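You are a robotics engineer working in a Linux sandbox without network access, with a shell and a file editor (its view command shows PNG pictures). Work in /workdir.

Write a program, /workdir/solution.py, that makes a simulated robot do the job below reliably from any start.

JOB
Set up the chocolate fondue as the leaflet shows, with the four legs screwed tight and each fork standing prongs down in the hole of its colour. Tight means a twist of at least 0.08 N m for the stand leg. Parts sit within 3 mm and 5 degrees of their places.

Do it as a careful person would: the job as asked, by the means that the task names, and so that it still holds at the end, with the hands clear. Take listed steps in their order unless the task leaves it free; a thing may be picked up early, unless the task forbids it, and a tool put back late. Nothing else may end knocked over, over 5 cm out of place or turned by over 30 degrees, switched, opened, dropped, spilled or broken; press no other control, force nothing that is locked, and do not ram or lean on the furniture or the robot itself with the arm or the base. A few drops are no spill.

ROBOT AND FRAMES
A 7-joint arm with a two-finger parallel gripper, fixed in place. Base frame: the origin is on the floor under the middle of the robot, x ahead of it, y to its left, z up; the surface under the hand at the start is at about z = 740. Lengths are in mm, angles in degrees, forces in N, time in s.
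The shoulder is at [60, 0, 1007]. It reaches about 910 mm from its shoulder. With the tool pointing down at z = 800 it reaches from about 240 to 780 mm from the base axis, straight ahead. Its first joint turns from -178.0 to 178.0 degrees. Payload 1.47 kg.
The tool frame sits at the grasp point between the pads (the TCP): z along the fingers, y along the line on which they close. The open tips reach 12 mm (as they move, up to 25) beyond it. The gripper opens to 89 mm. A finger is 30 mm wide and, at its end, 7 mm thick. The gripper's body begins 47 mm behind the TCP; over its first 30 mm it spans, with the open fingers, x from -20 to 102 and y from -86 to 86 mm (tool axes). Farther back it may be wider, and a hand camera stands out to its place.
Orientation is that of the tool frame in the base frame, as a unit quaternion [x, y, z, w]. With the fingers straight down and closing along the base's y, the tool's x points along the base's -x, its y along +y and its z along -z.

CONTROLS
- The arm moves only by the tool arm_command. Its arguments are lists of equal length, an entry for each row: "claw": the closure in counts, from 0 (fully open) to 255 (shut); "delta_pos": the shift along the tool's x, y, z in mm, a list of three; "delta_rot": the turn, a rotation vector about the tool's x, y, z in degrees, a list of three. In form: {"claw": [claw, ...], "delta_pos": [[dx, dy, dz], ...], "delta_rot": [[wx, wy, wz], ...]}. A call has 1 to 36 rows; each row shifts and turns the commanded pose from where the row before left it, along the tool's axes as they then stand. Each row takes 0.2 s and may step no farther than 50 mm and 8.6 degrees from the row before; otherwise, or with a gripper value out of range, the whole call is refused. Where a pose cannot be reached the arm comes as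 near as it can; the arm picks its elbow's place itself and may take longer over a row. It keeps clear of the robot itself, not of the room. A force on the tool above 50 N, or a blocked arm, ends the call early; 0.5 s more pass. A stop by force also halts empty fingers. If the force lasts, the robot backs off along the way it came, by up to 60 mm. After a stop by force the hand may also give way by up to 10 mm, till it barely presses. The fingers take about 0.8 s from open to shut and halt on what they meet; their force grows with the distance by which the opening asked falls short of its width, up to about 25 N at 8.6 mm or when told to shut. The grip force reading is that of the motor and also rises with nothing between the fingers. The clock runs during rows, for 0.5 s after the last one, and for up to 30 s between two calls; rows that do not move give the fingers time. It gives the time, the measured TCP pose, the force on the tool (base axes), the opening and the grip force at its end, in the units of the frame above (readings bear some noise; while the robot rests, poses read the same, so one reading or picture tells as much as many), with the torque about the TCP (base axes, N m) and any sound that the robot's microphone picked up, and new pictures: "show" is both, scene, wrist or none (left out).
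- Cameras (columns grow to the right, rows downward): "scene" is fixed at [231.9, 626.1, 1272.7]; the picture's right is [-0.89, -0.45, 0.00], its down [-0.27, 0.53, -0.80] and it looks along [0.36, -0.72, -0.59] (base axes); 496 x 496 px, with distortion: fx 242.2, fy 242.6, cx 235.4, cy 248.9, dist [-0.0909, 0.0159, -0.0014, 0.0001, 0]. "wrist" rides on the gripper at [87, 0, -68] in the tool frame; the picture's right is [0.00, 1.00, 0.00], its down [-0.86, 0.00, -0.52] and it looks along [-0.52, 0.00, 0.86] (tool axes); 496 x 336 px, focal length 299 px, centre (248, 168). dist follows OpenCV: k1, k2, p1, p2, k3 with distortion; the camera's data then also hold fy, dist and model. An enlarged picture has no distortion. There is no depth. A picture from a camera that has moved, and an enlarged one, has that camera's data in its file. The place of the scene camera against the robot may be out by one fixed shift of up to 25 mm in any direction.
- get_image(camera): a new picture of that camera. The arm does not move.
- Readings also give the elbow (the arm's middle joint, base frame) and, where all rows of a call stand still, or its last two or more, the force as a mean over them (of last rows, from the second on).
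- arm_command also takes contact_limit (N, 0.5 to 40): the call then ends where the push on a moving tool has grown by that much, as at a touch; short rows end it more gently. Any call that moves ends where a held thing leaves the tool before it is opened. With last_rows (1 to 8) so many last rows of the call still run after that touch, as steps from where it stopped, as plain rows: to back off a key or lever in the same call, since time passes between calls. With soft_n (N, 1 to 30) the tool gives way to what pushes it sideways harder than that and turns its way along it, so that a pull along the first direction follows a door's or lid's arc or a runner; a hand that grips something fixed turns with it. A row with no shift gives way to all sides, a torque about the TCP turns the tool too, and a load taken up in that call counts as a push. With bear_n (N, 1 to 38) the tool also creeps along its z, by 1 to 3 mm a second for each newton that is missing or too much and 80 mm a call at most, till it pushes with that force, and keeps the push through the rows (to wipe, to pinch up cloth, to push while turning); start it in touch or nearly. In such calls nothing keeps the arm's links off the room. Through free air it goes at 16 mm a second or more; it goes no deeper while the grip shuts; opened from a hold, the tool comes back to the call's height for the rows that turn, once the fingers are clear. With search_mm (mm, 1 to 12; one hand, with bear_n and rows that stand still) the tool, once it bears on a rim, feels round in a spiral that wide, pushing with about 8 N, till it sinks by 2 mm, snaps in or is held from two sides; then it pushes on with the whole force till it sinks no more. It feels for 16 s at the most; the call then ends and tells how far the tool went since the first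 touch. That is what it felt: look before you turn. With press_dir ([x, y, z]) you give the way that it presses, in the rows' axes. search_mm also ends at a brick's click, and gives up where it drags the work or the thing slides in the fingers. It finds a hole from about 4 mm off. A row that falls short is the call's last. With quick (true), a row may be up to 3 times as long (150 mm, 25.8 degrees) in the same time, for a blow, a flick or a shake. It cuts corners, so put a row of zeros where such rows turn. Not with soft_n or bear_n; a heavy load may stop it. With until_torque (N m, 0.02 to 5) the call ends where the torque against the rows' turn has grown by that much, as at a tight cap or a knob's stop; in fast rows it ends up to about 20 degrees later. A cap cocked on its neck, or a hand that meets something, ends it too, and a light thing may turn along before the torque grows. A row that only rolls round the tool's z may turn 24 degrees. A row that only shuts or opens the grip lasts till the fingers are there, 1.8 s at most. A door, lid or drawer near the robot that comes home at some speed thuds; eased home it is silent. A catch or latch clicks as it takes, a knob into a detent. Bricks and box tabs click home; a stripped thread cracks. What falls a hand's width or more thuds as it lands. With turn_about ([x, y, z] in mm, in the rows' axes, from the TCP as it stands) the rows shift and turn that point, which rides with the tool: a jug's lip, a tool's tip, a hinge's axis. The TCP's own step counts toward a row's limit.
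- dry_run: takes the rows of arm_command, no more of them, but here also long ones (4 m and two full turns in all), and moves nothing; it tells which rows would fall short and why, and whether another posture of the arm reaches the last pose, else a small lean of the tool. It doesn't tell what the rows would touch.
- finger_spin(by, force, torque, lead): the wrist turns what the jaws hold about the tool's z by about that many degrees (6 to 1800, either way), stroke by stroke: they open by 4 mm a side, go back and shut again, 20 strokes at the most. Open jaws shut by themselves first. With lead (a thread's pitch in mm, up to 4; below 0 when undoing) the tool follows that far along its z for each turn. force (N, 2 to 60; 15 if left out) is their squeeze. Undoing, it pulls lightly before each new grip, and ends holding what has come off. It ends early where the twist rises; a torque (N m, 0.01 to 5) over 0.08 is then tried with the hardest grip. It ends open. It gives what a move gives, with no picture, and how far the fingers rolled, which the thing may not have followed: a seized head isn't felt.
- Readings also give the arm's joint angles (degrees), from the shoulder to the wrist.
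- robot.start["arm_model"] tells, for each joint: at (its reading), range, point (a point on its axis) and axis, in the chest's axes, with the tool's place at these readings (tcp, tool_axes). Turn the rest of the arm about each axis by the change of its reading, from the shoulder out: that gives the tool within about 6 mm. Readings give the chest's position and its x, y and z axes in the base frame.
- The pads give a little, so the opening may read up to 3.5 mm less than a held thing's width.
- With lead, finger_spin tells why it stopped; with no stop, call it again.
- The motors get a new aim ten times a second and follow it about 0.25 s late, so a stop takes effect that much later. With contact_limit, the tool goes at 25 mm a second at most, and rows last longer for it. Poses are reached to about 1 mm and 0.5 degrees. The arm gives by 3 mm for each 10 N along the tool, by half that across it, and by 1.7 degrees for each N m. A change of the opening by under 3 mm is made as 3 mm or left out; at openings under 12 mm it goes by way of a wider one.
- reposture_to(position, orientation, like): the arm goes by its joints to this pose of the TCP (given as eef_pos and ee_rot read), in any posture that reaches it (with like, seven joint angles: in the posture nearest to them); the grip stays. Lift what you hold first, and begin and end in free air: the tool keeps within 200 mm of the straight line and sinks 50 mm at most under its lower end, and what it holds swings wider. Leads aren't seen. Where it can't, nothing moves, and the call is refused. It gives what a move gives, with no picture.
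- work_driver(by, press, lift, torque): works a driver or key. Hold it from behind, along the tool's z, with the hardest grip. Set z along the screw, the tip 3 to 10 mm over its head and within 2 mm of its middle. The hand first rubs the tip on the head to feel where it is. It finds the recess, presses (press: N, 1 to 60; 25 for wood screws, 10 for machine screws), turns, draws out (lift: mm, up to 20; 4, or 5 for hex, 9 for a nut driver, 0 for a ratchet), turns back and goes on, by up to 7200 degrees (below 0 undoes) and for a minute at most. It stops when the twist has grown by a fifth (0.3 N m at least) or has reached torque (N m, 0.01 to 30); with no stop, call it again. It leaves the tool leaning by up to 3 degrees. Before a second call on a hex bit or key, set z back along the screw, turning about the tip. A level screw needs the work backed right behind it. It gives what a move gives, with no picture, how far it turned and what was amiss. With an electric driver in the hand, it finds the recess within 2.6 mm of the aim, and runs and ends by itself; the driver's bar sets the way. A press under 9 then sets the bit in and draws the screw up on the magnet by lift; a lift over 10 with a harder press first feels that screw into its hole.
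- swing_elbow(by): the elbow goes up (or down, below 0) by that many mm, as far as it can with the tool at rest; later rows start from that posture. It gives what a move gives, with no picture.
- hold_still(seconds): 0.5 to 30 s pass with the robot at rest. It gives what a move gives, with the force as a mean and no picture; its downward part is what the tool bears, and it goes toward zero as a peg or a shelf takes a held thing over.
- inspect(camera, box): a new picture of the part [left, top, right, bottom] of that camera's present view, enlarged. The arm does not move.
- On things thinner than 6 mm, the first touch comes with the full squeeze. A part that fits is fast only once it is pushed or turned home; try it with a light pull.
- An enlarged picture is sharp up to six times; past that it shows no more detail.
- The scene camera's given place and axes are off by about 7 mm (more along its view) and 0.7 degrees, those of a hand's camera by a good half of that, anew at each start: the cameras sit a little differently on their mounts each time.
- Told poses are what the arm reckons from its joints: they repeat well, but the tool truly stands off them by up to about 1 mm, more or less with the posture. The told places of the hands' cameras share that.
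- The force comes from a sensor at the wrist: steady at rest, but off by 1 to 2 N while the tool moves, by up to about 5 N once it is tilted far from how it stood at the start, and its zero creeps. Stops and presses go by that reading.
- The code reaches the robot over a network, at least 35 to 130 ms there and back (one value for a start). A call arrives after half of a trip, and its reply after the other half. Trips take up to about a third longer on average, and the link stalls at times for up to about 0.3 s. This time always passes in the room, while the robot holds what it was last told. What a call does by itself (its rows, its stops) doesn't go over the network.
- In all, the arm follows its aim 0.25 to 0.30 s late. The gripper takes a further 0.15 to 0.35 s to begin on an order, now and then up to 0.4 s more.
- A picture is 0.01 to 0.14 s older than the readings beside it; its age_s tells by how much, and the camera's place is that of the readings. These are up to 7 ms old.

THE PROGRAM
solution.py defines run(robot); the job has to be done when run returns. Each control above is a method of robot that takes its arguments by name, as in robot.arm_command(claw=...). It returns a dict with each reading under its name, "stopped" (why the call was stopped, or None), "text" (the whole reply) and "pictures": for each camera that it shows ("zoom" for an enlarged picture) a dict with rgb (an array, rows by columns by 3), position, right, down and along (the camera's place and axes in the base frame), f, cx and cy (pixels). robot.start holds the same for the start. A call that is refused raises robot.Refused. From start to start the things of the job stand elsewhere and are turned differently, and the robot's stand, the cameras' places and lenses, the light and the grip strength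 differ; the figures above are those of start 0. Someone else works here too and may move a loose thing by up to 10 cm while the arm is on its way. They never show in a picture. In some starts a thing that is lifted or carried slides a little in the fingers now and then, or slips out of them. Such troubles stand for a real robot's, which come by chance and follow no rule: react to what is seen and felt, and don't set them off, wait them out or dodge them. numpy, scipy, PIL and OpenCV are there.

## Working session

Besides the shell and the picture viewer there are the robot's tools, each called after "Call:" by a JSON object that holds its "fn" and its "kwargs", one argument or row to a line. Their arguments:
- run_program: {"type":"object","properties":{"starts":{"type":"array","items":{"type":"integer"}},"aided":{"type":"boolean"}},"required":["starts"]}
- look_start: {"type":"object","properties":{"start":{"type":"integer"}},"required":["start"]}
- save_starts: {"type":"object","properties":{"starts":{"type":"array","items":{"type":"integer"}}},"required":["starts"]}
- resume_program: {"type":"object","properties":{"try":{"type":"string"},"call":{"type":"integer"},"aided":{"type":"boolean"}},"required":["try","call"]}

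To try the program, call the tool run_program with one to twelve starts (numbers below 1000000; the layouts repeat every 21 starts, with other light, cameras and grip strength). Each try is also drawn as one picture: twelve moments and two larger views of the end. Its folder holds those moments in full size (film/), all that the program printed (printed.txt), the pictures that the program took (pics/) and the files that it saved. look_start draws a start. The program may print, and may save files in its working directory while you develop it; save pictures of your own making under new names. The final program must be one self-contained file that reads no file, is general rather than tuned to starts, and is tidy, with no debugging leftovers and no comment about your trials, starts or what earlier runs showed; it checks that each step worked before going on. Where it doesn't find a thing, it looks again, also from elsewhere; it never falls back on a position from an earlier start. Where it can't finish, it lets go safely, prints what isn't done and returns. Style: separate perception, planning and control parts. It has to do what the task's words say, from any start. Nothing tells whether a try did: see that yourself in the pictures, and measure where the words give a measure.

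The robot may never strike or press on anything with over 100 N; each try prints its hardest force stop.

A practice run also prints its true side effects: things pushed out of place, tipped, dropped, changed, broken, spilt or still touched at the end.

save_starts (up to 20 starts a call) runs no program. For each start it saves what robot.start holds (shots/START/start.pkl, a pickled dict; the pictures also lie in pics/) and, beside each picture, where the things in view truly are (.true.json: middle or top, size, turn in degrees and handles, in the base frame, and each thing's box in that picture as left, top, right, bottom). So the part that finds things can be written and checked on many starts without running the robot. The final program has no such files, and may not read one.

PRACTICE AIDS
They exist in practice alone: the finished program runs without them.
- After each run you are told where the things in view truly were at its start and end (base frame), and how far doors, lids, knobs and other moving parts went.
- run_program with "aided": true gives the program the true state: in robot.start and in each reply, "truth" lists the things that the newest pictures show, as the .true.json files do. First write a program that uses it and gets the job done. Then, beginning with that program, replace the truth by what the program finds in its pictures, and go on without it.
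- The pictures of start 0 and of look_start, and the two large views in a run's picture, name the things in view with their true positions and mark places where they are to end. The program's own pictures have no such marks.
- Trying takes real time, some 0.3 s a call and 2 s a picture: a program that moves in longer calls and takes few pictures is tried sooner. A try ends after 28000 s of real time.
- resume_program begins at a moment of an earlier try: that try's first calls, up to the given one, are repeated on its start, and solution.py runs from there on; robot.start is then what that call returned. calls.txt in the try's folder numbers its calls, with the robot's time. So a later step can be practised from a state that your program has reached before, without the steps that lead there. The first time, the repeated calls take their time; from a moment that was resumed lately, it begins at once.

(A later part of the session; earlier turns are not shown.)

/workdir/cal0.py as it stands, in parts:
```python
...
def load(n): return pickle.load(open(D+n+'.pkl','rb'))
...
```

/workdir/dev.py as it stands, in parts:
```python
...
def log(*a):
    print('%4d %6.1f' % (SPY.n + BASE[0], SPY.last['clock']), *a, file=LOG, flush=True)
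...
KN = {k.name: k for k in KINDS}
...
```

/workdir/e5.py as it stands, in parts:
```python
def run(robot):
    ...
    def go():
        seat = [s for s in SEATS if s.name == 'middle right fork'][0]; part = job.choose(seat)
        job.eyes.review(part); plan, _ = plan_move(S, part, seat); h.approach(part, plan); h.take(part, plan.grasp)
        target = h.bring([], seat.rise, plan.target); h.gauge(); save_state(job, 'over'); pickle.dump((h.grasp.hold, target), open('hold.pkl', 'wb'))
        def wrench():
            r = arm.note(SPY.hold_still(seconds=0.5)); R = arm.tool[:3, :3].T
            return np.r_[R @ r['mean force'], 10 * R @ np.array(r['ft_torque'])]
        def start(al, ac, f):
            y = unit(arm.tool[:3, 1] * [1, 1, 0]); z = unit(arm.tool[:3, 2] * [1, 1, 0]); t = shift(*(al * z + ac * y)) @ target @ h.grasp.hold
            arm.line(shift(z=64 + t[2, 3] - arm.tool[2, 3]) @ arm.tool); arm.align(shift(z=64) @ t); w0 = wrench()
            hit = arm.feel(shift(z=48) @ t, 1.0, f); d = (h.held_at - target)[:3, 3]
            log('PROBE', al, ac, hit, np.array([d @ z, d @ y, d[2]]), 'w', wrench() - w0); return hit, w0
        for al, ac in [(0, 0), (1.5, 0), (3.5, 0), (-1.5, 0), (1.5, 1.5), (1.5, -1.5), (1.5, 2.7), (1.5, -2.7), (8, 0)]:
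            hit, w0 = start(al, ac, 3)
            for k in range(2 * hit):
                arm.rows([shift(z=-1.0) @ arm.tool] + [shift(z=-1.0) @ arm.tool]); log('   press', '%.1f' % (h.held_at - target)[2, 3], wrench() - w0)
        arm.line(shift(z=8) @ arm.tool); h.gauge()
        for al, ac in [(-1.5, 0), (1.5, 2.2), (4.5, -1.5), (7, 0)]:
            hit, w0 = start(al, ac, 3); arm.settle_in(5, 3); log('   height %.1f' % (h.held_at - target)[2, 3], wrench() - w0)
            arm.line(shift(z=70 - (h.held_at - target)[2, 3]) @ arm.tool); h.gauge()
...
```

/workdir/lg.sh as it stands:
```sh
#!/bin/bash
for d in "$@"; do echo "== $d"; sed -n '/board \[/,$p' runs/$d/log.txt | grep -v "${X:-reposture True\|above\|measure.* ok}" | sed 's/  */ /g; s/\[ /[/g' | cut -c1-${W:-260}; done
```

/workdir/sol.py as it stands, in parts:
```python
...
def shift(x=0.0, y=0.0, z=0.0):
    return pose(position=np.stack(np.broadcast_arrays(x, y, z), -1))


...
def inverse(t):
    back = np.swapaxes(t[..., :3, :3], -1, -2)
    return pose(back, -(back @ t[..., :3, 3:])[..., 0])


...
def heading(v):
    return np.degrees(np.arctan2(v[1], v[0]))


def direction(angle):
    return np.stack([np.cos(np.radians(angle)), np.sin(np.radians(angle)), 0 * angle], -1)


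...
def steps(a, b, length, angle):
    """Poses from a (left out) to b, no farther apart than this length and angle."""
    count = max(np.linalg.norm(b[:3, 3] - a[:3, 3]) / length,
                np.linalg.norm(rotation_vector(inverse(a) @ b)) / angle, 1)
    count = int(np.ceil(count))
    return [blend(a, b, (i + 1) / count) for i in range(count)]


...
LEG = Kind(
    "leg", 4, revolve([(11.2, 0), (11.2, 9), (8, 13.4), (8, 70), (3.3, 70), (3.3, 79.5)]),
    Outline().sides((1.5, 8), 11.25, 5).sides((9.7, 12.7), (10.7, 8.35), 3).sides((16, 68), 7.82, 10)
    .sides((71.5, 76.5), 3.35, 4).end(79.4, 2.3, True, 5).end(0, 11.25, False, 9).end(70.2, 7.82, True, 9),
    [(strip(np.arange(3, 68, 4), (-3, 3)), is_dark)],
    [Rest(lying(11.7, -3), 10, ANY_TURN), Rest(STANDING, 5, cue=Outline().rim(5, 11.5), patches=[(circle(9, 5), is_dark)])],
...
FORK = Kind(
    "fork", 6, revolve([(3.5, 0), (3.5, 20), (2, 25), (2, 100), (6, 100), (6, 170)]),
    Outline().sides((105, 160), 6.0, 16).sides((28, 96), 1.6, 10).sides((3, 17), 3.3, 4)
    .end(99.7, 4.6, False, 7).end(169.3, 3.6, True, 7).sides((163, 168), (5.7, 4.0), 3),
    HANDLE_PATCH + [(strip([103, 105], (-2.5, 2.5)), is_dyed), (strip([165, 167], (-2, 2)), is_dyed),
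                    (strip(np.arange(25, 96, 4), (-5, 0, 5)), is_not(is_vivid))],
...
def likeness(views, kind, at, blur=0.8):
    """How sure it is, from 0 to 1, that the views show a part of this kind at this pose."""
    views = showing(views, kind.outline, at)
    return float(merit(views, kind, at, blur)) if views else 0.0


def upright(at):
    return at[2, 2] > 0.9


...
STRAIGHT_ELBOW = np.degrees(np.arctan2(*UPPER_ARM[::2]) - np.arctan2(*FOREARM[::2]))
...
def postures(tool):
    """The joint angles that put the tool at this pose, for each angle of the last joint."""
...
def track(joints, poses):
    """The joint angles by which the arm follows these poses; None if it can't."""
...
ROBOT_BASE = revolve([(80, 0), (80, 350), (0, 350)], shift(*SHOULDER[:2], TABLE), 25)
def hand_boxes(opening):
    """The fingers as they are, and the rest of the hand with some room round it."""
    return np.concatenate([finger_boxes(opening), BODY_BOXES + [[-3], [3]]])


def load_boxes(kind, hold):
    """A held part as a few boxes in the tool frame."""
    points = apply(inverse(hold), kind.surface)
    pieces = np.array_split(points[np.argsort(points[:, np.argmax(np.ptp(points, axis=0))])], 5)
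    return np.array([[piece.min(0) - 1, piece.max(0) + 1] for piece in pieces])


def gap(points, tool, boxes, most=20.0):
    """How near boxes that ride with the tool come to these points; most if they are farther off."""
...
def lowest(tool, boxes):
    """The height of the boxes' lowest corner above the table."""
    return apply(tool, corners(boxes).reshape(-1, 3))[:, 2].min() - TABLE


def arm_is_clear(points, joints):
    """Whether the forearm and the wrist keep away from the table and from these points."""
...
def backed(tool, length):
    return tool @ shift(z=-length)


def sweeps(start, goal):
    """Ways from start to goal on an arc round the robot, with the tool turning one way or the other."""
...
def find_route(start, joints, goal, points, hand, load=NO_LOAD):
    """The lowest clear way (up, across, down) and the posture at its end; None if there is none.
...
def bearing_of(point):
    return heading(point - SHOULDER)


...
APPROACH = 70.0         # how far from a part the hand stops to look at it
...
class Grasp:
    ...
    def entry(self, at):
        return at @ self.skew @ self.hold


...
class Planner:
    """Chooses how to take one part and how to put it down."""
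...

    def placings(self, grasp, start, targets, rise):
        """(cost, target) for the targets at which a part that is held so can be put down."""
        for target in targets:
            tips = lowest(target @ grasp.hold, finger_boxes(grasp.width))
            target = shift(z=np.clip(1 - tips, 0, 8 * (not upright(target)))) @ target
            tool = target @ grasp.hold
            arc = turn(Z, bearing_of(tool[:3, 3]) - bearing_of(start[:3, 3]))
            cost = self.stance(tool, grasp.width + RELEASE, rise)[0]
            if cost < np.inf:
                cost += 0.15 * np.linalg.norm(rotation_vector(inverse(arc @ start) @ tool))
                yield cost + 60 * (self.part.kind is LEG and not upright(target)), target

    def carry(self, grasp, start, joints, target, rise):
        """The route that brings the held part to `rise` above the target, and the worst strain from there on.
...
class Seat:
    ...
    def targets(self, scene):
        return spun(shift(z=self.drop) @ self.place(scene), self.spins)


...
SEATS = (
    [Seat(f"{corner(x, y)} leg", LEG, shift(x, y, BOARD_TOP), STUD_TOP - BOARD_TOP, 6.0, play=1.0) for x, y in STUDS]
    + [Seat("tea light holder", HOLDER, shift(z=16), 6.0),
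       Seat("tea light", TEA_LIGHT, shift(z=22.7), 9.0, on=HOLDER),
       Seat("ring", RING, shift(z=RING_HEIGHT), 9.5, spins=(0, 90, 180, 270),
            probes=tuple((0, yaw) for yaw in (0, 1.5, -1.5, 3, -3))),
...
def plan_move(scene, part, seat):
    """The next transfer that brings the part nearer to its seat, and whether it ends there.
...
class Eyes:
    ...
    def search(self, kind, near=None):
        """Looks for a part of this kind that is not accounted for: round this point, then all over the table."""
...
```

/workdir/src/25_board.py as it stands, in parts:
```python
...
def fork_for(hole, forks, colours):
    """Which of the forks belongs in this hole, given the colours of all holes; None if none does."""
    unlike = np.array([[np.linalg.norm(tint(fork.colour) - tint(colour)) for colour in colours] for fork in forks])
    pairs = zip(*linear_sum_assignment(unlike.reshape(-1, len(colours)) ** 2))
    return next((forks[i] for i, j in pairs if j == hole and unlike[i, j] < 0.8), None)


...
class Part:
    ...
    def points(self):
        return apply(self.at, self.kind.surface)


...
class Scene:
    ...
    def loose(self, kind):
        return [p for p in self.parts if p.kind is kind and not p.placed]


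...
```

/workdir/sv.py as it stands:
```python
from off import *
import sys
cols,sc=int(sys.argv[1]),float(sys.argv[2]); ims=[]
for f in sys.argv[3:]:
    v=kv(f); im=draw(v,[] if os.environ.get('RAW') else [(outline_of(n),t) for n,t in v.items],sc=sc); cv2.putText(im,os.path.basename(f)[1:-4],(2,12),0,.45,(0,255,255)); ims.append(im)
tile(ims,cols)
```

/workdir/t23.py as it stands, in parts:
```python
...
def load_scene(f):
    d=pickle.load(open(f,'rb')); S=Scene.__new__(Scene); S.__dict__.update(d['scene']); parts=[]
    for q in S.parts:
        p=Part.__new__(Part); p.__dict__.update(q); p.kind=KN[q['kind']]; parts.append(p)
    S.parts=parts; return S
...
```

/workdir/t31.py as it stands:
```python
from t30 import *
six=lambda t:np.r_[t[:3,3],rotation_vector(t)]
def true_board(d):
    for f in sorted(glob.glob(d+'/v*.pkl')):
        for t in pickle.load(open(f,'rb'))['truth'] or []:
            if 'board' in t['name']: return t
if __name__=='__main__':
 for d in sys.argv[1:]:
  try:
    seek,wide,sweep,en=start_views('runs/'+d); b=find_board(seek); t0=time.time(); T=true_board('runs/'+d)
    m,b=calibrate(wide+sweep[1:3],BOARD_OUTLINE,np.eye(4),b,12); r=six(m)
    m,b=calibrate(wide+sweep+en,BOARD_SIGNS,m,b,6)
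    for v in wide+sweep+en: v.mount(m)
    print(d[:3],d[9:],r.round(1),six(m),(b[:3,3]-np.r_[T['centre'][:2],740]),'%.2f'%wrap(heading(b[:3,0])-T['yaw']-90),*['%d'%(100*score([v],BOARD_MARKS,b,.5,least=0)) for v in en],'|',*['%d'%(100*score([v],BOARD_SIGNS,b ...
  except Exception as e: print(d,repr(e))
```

View /workdir/v/a.png

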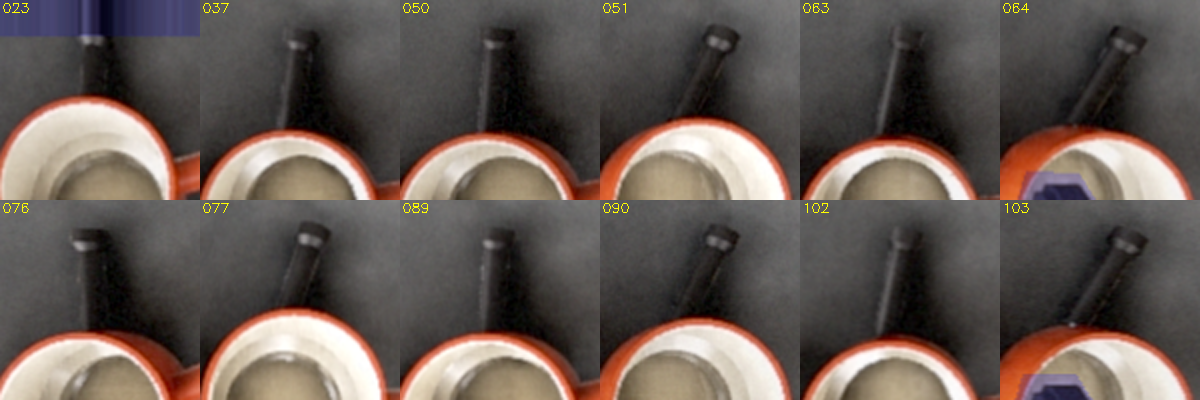

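```bash
cd /workdir && cat > t32.py <<'E'
from t31 import *
import re,collections
R=collections.defaultdict(list)
for d in sys.argv[1:]:
    L=open(d+'/log.txt').read().split('\n')
    for i,l in enumerate(L):
        m=re.search(r'measure (.*) (ok|NO) (\S+) .* (v\d+)',l)
        if not m or float(m[3])<.22: continue
        v=kv(glob.glob(d+'/'+m[4]+'_*')[0]); k=KN[m[1]]; at=v.items[0][1]
        took=any('gripped' in x for x in L[i+1:i+2]); 
        if k in (LEG,FORK) and (float(m[3])<.45): print(d[-3:],m[4],k.name,'up'*int(upright(at)),m[2],m[3],'%.2f'%likeness([v],k,at),'TOOK'*took,end=' | ')
        else: R[k.name+'up'*int(k is LEG and upright(at))].append((float(m[3]),likeness([v],k,at)))
print()
for k,r in R.items(): print(k,len(r),np.percentile(r,[0,10,50],axis=0).T.ravel())
E
python3 t32.py runs/018_*
```

```text
105 v009 leg  ok 0.42 0.37  | 105 v010 leg  ok 0.39 0.27  | 106 v067 leg  ok 0.34 0.33 TOOK | 110 v003 leg  ok 0.40 0.35  | 110 v011 leg  ok 0.43 0.37  | 110 v039 leg  ok 0.41 0.37 TOOK | 110 v125 leg  ok 0.36 0.34  | 110 v270 leg  ok 0.35 0.28  | 110 v420 fork  ok 0.31 0.09  | 110 v425 leg  ok 0.30 0.15  | 110 v453 fork  ok 0.34 0.06  | 110 v454 leg  ok 0.33 0.34  | 110 v458 fork  ok 0.38 0.15  | 110 v460 fork  ok 0.38 0.09  | 110 v462 fork  ok 0.31 0.11  | 110 v463 fork  ok 0.31 0.08  | 110 v488 fork  ok 0.31 0.03  | 110 v491 fork  ok 0.36 0.12  | 110 v492 leg  ok 0.38 0.37  | 110 v493 fork  ok 0.31 0.10  | 110 v519 fork  ok 0.32 0.10  | 110 v545 fork  ok 0.31 0.09  | 110 v550 fork  ok 0.37 0.02  | 110 v551 leg  ok 0.37 0.36  | 110 v552 fork  ok 0.32 0.04  | 110 v553 fork  ok 0.43 0.10  | 110 v567 fork  ok 0.35 0.02  | 117 v007 leg  ok 0.30 0.12  | 117 v024 leg  ok 0.41 0.12 TOOK | 117 v033 leg  ok 0.42 0.12 TOOK | 117 v041 leg  ok 0.44 0.33  | 117 v042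 leg  ok 0.43 0.33 TOOK | 117 v046 leg  ok 0.44 0.33 TOOK | 117 v050 leg up ok 0.42 0.35 TOOK | 117 v156 leg  ok 0.30 0.09  | 117 v159 leg  NO 0.28 0.08  | 117 v437 fork  ok 0.32 0.05  | 121 v025 leg up ok 0.44 0.41 TOOK | 122 v030 leg up ok 0.38 0.39  | 122 v061 leg  ok 0.35 0.37  | 122 v067 leg  ok 0.32 0.06  | 122 v070 leg  NO 0.29 0.06  | 122 v088 leg  ok 0.31 0.07  | 122 v173 leg up ok 0.38 0.37  | 122 v177 leg up ok 0.43 0.45  | 122 v186 leg up ok 0.39 0.40  | 122 v187 leg up ok 0.42 0.17 TOOK | 122 v195 leg up ok 0.41 0.43  | 122 v196 leg up ok 0.41 0.35 TOOK | 122 v204 leg up ok 0.41 0.30  | 122 v205 leg up ok 0.39 0.28 TOOK | 122 v214 leg up ok 0.40 0.40 TOOK | 122 v222 leg up ok 0.43 0.31  | 122 v223 leg up ok 0.40 0.23 TOOK | 122 v232 leg up ok 0.37 0.10 TOOK | 122 v240 leg up ok 0.44 0.22  | 122 v241 leg up ok 0.36 0.36 TOOK | 122 v260 leg  ok 0.30 0.10  | 122 v267 leg  ok 0.34 0.37  | 122 v300 leg  ok 0.38 0.17  | 122 v307 leg up ok 0.38 0.05  | 122 v316 leg  ok 0.37 0.18  | 122 v318 leg up ok 0.42 0.18  | 122 v327 leg  ok 0.33 0.18  | 122 v329 leg up ok 0.42 0.18  | 122 v354 leg up ok 0.43 0.25  | 
fork 43 [0.46 0.57 0.68 0.1  0.45 0.62]
leg 122 [0.47 0.49 0.59 0.1  0.39 0.55]
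legup 49 [0.45 0.47 0.58 0.23 0.4  0.54]
tea light holder 14 [0.34 0.35 0.46 0.36 0.4  0.48]
tea light 5 [0.75 0.76 0.79 0.73 0.76 0.82]
ring 2 [0.56 0.57 0.61 0.54 0.55 0.6 ]
pot 4 [0.73 0.76 0.82 0.62 0.62 0.64]
lid 1 [0.62 0.62 0.62 0.68 0.68 0.68]
dish 29 [0.36 0.6  0.68 0.   0.66 0.74]
```

```bash
cd /workdir && sed -n '1600,1602p' runs/018_start110/calls.txt | cut -c1-200; cat > t33.py <<'E'
from t31 import *
d='runs/018_start110'; S=load_scene(d+'/s1576.state') if os.path.exists(d+'/s1576.state') else load_scene([f for f in glob.glob(d+'/s157*.state')][0])
seat=[s for s in SEATS if s.name=='middle right fork'][0]; part=fork_for(seat.hole,S.loose(FORK),S.hole_colours)
plan,ends=plan_move(S,part,seat); print(plan.cost,plan.posture)
v=kv(glob.glob(d+'/v436*')[0]); at=v.items[0][1]; print('shift',(at-part.at)[:3,3])
q=track(plan.posture,steps(backed(plan.grasp.entry(part.at),APPROACH),v.tool,10,5))[-1]
g=replace(plan.grasp,hold=inverse(at)@v.tool); part.at=at; P=Planner(S,part); tool=plan.target@g.hold
print(q,'carry',P.carry(g,v.tool,q,plan.target,seat.rise) is not None, 'placings',len(list(P.placings(g,v.tool,seat.targets(S),seat.rise))))
hand=hand_boxes(12); print('gaps',gap(P.points,v.tool,hand),gap(P.points,shift(z=15)@v.tool,hand),gap(P.points,tool,hand),lowest(v.tool,hand))
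r=find_route(v.tool,q,shift(z=seat.rise)@tool,P.points,hand,load_boxes(FORK,g.hold)); print(r and r[1])
if r: 
    p=track(r[1], steps(shift(z=seat.rise + 0.1) @ tool, tool, 20, 7)+ steps(tool, backed(tool, APPROACH), 20, 7)); print(p and [(x.round(),arm_is_clear(P.points[::7],x)) for x in p])
E
python3 t33.py; python3 - <<'E'
from t31 import *
for f in sorted(glob.glob('runs/01[78]_start*/v*.pkl')):
    if '_loc' in f or '_seat' in f:
        p=pickle.load(open(f,'rb'))
        if p['items'][0][0]=='pot':
            t=[t for t in p['truth'] or [] if 'pot' in t['name'] and 'lid' not in t['name']]; print(f[5:],heading(p['items'][0][1][:3,0]).round(1),[(x['name'],x['yaw']) for x in t])
E
```

```text
1600 3244.4 s hold_still
1601 3244.5 s inspect
1602 3245.2 s get_image
017_start2/v031_loc.pkl 39.0 [('pot ring', -110.0), ('fondue pot', 130.0)]
017_start2/v053_loc.pkl 38.4 [('pot ring', -110.0), ('fondue pot', 130.0)]
017_start3/v058_loc.pkl -154.7 [('pot ring', 12.0), ('fondue pot', -65.0)]
018_start105/v120_loc.pkl -90.2 [('pot ring', 0.0), ('fondue pot', 0.0)]
018_start105/v125_seat.pkl -179.2 [('pot ring', 0.0), ('fondue pot', -93.0)]
018_start105/v126_seat.pkl -179.2 [('pot ring', 0.0), ('fondue pot', -93.0)]
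018_start107/v006_loc.pkl 40.3 [('pot ring', -110.0), ('fondue pot', 130.0)]
018_start107/v023_loc.pkl 40.1 [('pot ring', -110.0), ('fondue pot', 130.0)]
018_start107/v039_loc.pkl 39.9 [('pot ring', -110.0), ('fondue pot', 130.0)]
018_start117/v429_loc.pkl -90.0 [('pot ring', -69.0), ('fondue pot', 40.0)]
018_start117/v431_loc.pkl -90.0 [('pot ring', -69.0), ('fondue pot', 40.0)]
018_start122/v063_loc.pkl -92.0 [('pot ring', -24.0), ('fondue pot', 83.0)]
018_start122/v068_loc.pkl -92.0 [('pot ring', -24.0), ('fondue pot', 83.0)]
018_start122/v084_loc.pkl -21.5 [('pot ring', -22.0), ('fondue pot', 83.0)]
018_start122/v085_loc.pkl 114.5 [('pot ring', -22.0), ('fondue pot', 83.0)]
018_start122/v101_loc.pkl 170.0 [('pot ring', -20.0), ('fondue pot', 83.0)]
018_start122/v115_loc.pkl -20.5 [('pot ring', -20.0), ('fondue pot', 83.0)]
018_start122/v116_loc.pkl 106.5 [('pot ring', -20.0), ('fondue pot', 83.0)]
018_start122/v125_loc.pkl -138.5 [('pot ring', -21.0), ('fondue pot', 83.0)]
018_start122/v138_loc.pkl -23.5 [('pot ring', -20.0), ('fondue pot', 83.0)]
018_start122/v139_loc.pkl 109.5 [('pot ring', -20.0), ('fondue pot', 83.0)]
018_start122/v153_loc.pkl 126.0 [('pot ring', -20.0), ('fondue pot', 83.0)]
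018_start122/v167_loc.pkl 108.0 [('pot ring', -20.0), ('fondue pot', 83.0)]
018_start122/v168_loc.pkl 16.5 [('pot ring', -20.0), ('fondue pot', 83.0)]
018_start122/v252_loc.pkl 143.5 [('pot ring', -20.0), ('fondue pot', 83.0)]
018_start122/v306_loc.pkl 9.5 [('pot ring', -20.0), ('fondue pot', 83.0)]Traceback (most recent call last):
  File "/workdir/t33.py", line 2, in <module>
    d='runs/018_start110'; S=load_scene(d+'/s1576.state') if os.path.exists(d+'/s1576.state') else load_scene([f for f in glob.glob(d+'/s157*.state')][0])
                                                                                                              ~~~~~~~~~~~~~~~~~~~~~~~~~~~~~~~~~~~~~~~~^^^
IndexError: list index out of range
```

```bash
cd /workdir && sed -i "s/S=load_scene(d+'\/s1576.state').*/S=load_scene(glob.glob(d+'\/s15[78]?.state')[0])/" t33.py; python3 t33.py; X="reposture True\|above" W=150 ./lg.sh 018_start105 | grep -A12 "==== pot" | cut -d' ' -f3-; python3 sv.py 3 0.8 runs/018_start105/v12[0-6]_{loc,grip,held,seat}*.pkl 2>/dev/null || python3 sv.py 3 0.8 $(ls runs/018_start105/v12[0-6]_* | grep -v board)
```

```text
64.05333807528754 [66.69 56.69  3.1  51.57 16.61 76.25 21.79]
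shift [-0.17 -0.1   0.  ]
[68.68 59.04  3.23 58.14 17.15 67.16 21.44] carry False placings 8
gaps 6.148080941792249 12.288923502879136 13.973114718649661 14.911193061936046
None
1510.8 STATE ==== pot
1514.6 plan pot c23 w8 h33 ln90 sk0 cam+0 tilt0 END [-22. 38. 0. 79. -0. 62. -36.] cpu 105
1520.4 measure pot ok 0.73 [664.2 -319.9 771. ] moved [-0.8 -3.7 0. ] 0.3 v120
1531.7 gripped w8.1 [-1.7 2.3 -0. ] [0. 0. 0.] 0.39 v121
1538.9 in_hand w8.1 [-0. -0. 2.5] [0. 0. -0.] 0.19 0.38 v122 T[ue pot [3. -1.9 -1.4] y-91.0 t2]
1538.9 track [0.2 -0.1] 0.01 s0.50 n98 v123
1548.8 lowered 11.8 touch [-9. 34. 12. 82. -8. 66. 79.]
1556.1 > arm_command {'bear_n': 5, 'search_mm': 4} | mean force: [-1.23, 1.39, 0.97] ; ft_torque: [0.0, -0.16, 0.01] ; gripper_width: 8.1 ; the t
1556.1 settled [-1. 0.7 -13.2]
1564.7 track [-0.3 0. ] -0.02 s0.64 n444 v124
1564.7 on_seat pot [1.3 -0.1 0. ] [-0.2 0.2 1.1] 0.77 ['v125', 'v126'] T[ue pot [2.3 0.8 -2.1] y-93.0 t0]
1566.2 STATE ==== lid
1570.0 plan lid c14 w26 h24 ln90 sk0 cam+0 tilt0 END [-0. -9. -19. 145. -4. 43. -1.] cpu 107
```

View /workdir/v/a.png

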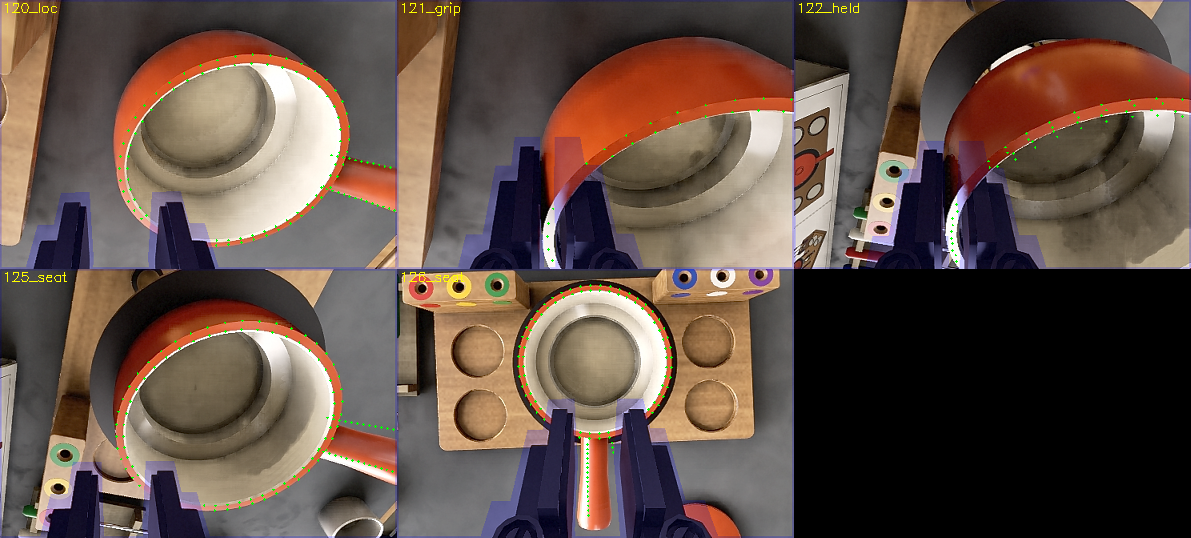

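```bash
cd /workdir && cat >> t33.py <<'E'
import sol
o=sol.track
def tr(j,p):
    r=o(j,p)
    if r is None:
        for n in range(len(p),0,-1):
            x=o(j,p[:n])
            if x: print('track fails at',n,len(p),x[-1].round(),p[n][:3,3]); break
    else: print('ok; arm clear',[int(arm_is_clear(P.points[::7],x)) for x in r[::-3]])
    return r
sol.track=tr
find_route(v.tool,q,shift(z=seat.rise)@tool,P.points,hand,load_boxes(FORK,g.hold))
E
python3 t33.py | tail -12 | cut -c1-150
```

```text
64.05333807528754 [66.69 56.69  3.1  51.57 16.61 76.25 21.79]
shift [-0.17 -0.1   0.  ]
[68.68 59.04  3.23 58.14 17.15 67.16 21.44] carry False placings 8
gaps 6.148080941792249 12.288923502879136 13.973114718649661 14.911193061936046
None
```

```bash
cd /workdir && cat >> t33.py <<'E'
load=load_boxes(FORK,g.hold); boxes=np.concatenate([hand,load]); solid=np.vstack([P.points,ROBOT_BASE])
for nm,t in (('start',v.tool),('goal',shift(z=seat.rise)@tool)):
  for h in (975,1035,1105):
    rise=max(h-t[2,3],0); off=shift(z=min(rise,15))@t
    for slope in (0,.3,.7):
        high=shift(*max(rise-15,0)*(Z-slope*direction(bearing_of(t[:3,3]))))@off; p=postures(high)
        print(nm,h,slope,'%.1f'%gap(solid,high,boxes),len(p) and p[:,3].max().round()-STRAIGHT_ELBOW.round(),'%.1f'%min(gap(P.points,x,boxes if slope else hand,2) for x in [off]+steps(off,high,20,7)),end=' | ')
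  print()
for h in (975,1035,1105):
  a=shift(z=h-v.tool[2,3])@v.tool; b=shift(z=h-tool[2,3])@tool
  for ac in sweeps(a,b): print(h,[int(gap(solid,x,boxes)) for x in ac])
E
python3 t33.py | tail -8 | cut -c1-400
```

```text
start 975 0 20.0 0 2.0 | start 975 0.3 20.0 44.0 0.1 | start 975 0.7 20.0 68.0 0.1 | start 1035 0 20.0 0 2.0 | start 1035 0.3 20.0 41.0 0.1 | start 1035 0.7 20.0 72.0 0.1 | start 1105 0 20.0 0 2.0 | start 1105 0.3 20.0 32.0 0.1 | start 1105 0.7 20.0 72.0 0.1 | 
goal 975 0 20.0 103.0 2.0 | goal 975 0.3 20.0 103.0 2.0 | goal 975 0.7 20.0 103.0 2.0 | goal 1035 0 20.0 104.0 2.0 | goal 1035 0.3 20.0 108.0 2.0 | goal 1035 0.7 20.0 112.0 2.0 | goal 1105 0 20.0 102.0 2.0 | goal 1105 0.3 20.0 110.0 2.0 | goal 1105 0.7 20.0 121.0 2.0 | 
975 [20, 20, 20, 20, 20, 20, 20, 20, 20, 14, 6, -2, 20]
975 [20, 20, 20, 20, 20, 20, 20, 20, 20, 20, 20, 20, 20, 20, 20, 20, 20, 20, 20, 20, 20, 20, 20, 20, 20, 20, 20, 20, 20, 20, 20, 20, 20, 20, 20, 15, 10, 7, 6, 6, 7, 8, 9, 11, 12, 13, 15, 9, 2, 0, -2, -1, 7, 17, 20]
1035 [20, 20, 20, 20, 20, 20, 20, 20, 20, 20, 16, -1, 20]
1035 [20, 20, 20, 20, 20, 20, 20, 20, 20, 20, 20, 20, 20, 20, 20, 20, 20, 20, 20, 20, 20, 20, 20, 20, 20, 20, 20, 20, 20, 20, 20, 20, 20, 20, 20, 20, 20, 20, 20, 20, 20, 20, 20, 20, 20, 20, 20, 15, 7, 0, -2, 0, 9, 18, 20]
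1105 [20, 20, 20, 20, 20, 20, 20, 20, 20, 20, 20, 20, 20]
1105 [20, 20, 20, 20, 20, 20, 20, 20, 20, 20, 20, 20, 20, 20, 20, 20, 20, 20, 20, 20, 20, 20, 20, 20, 20, 20, 20, 20, 20, 20, 20, 20, 20, 20, 20, 20, 20, 20, 20, 20, 20, 20, 20, 20, 20, 20, 20, 20, 20, 20, 20, 20, 20, 20, 20]
```

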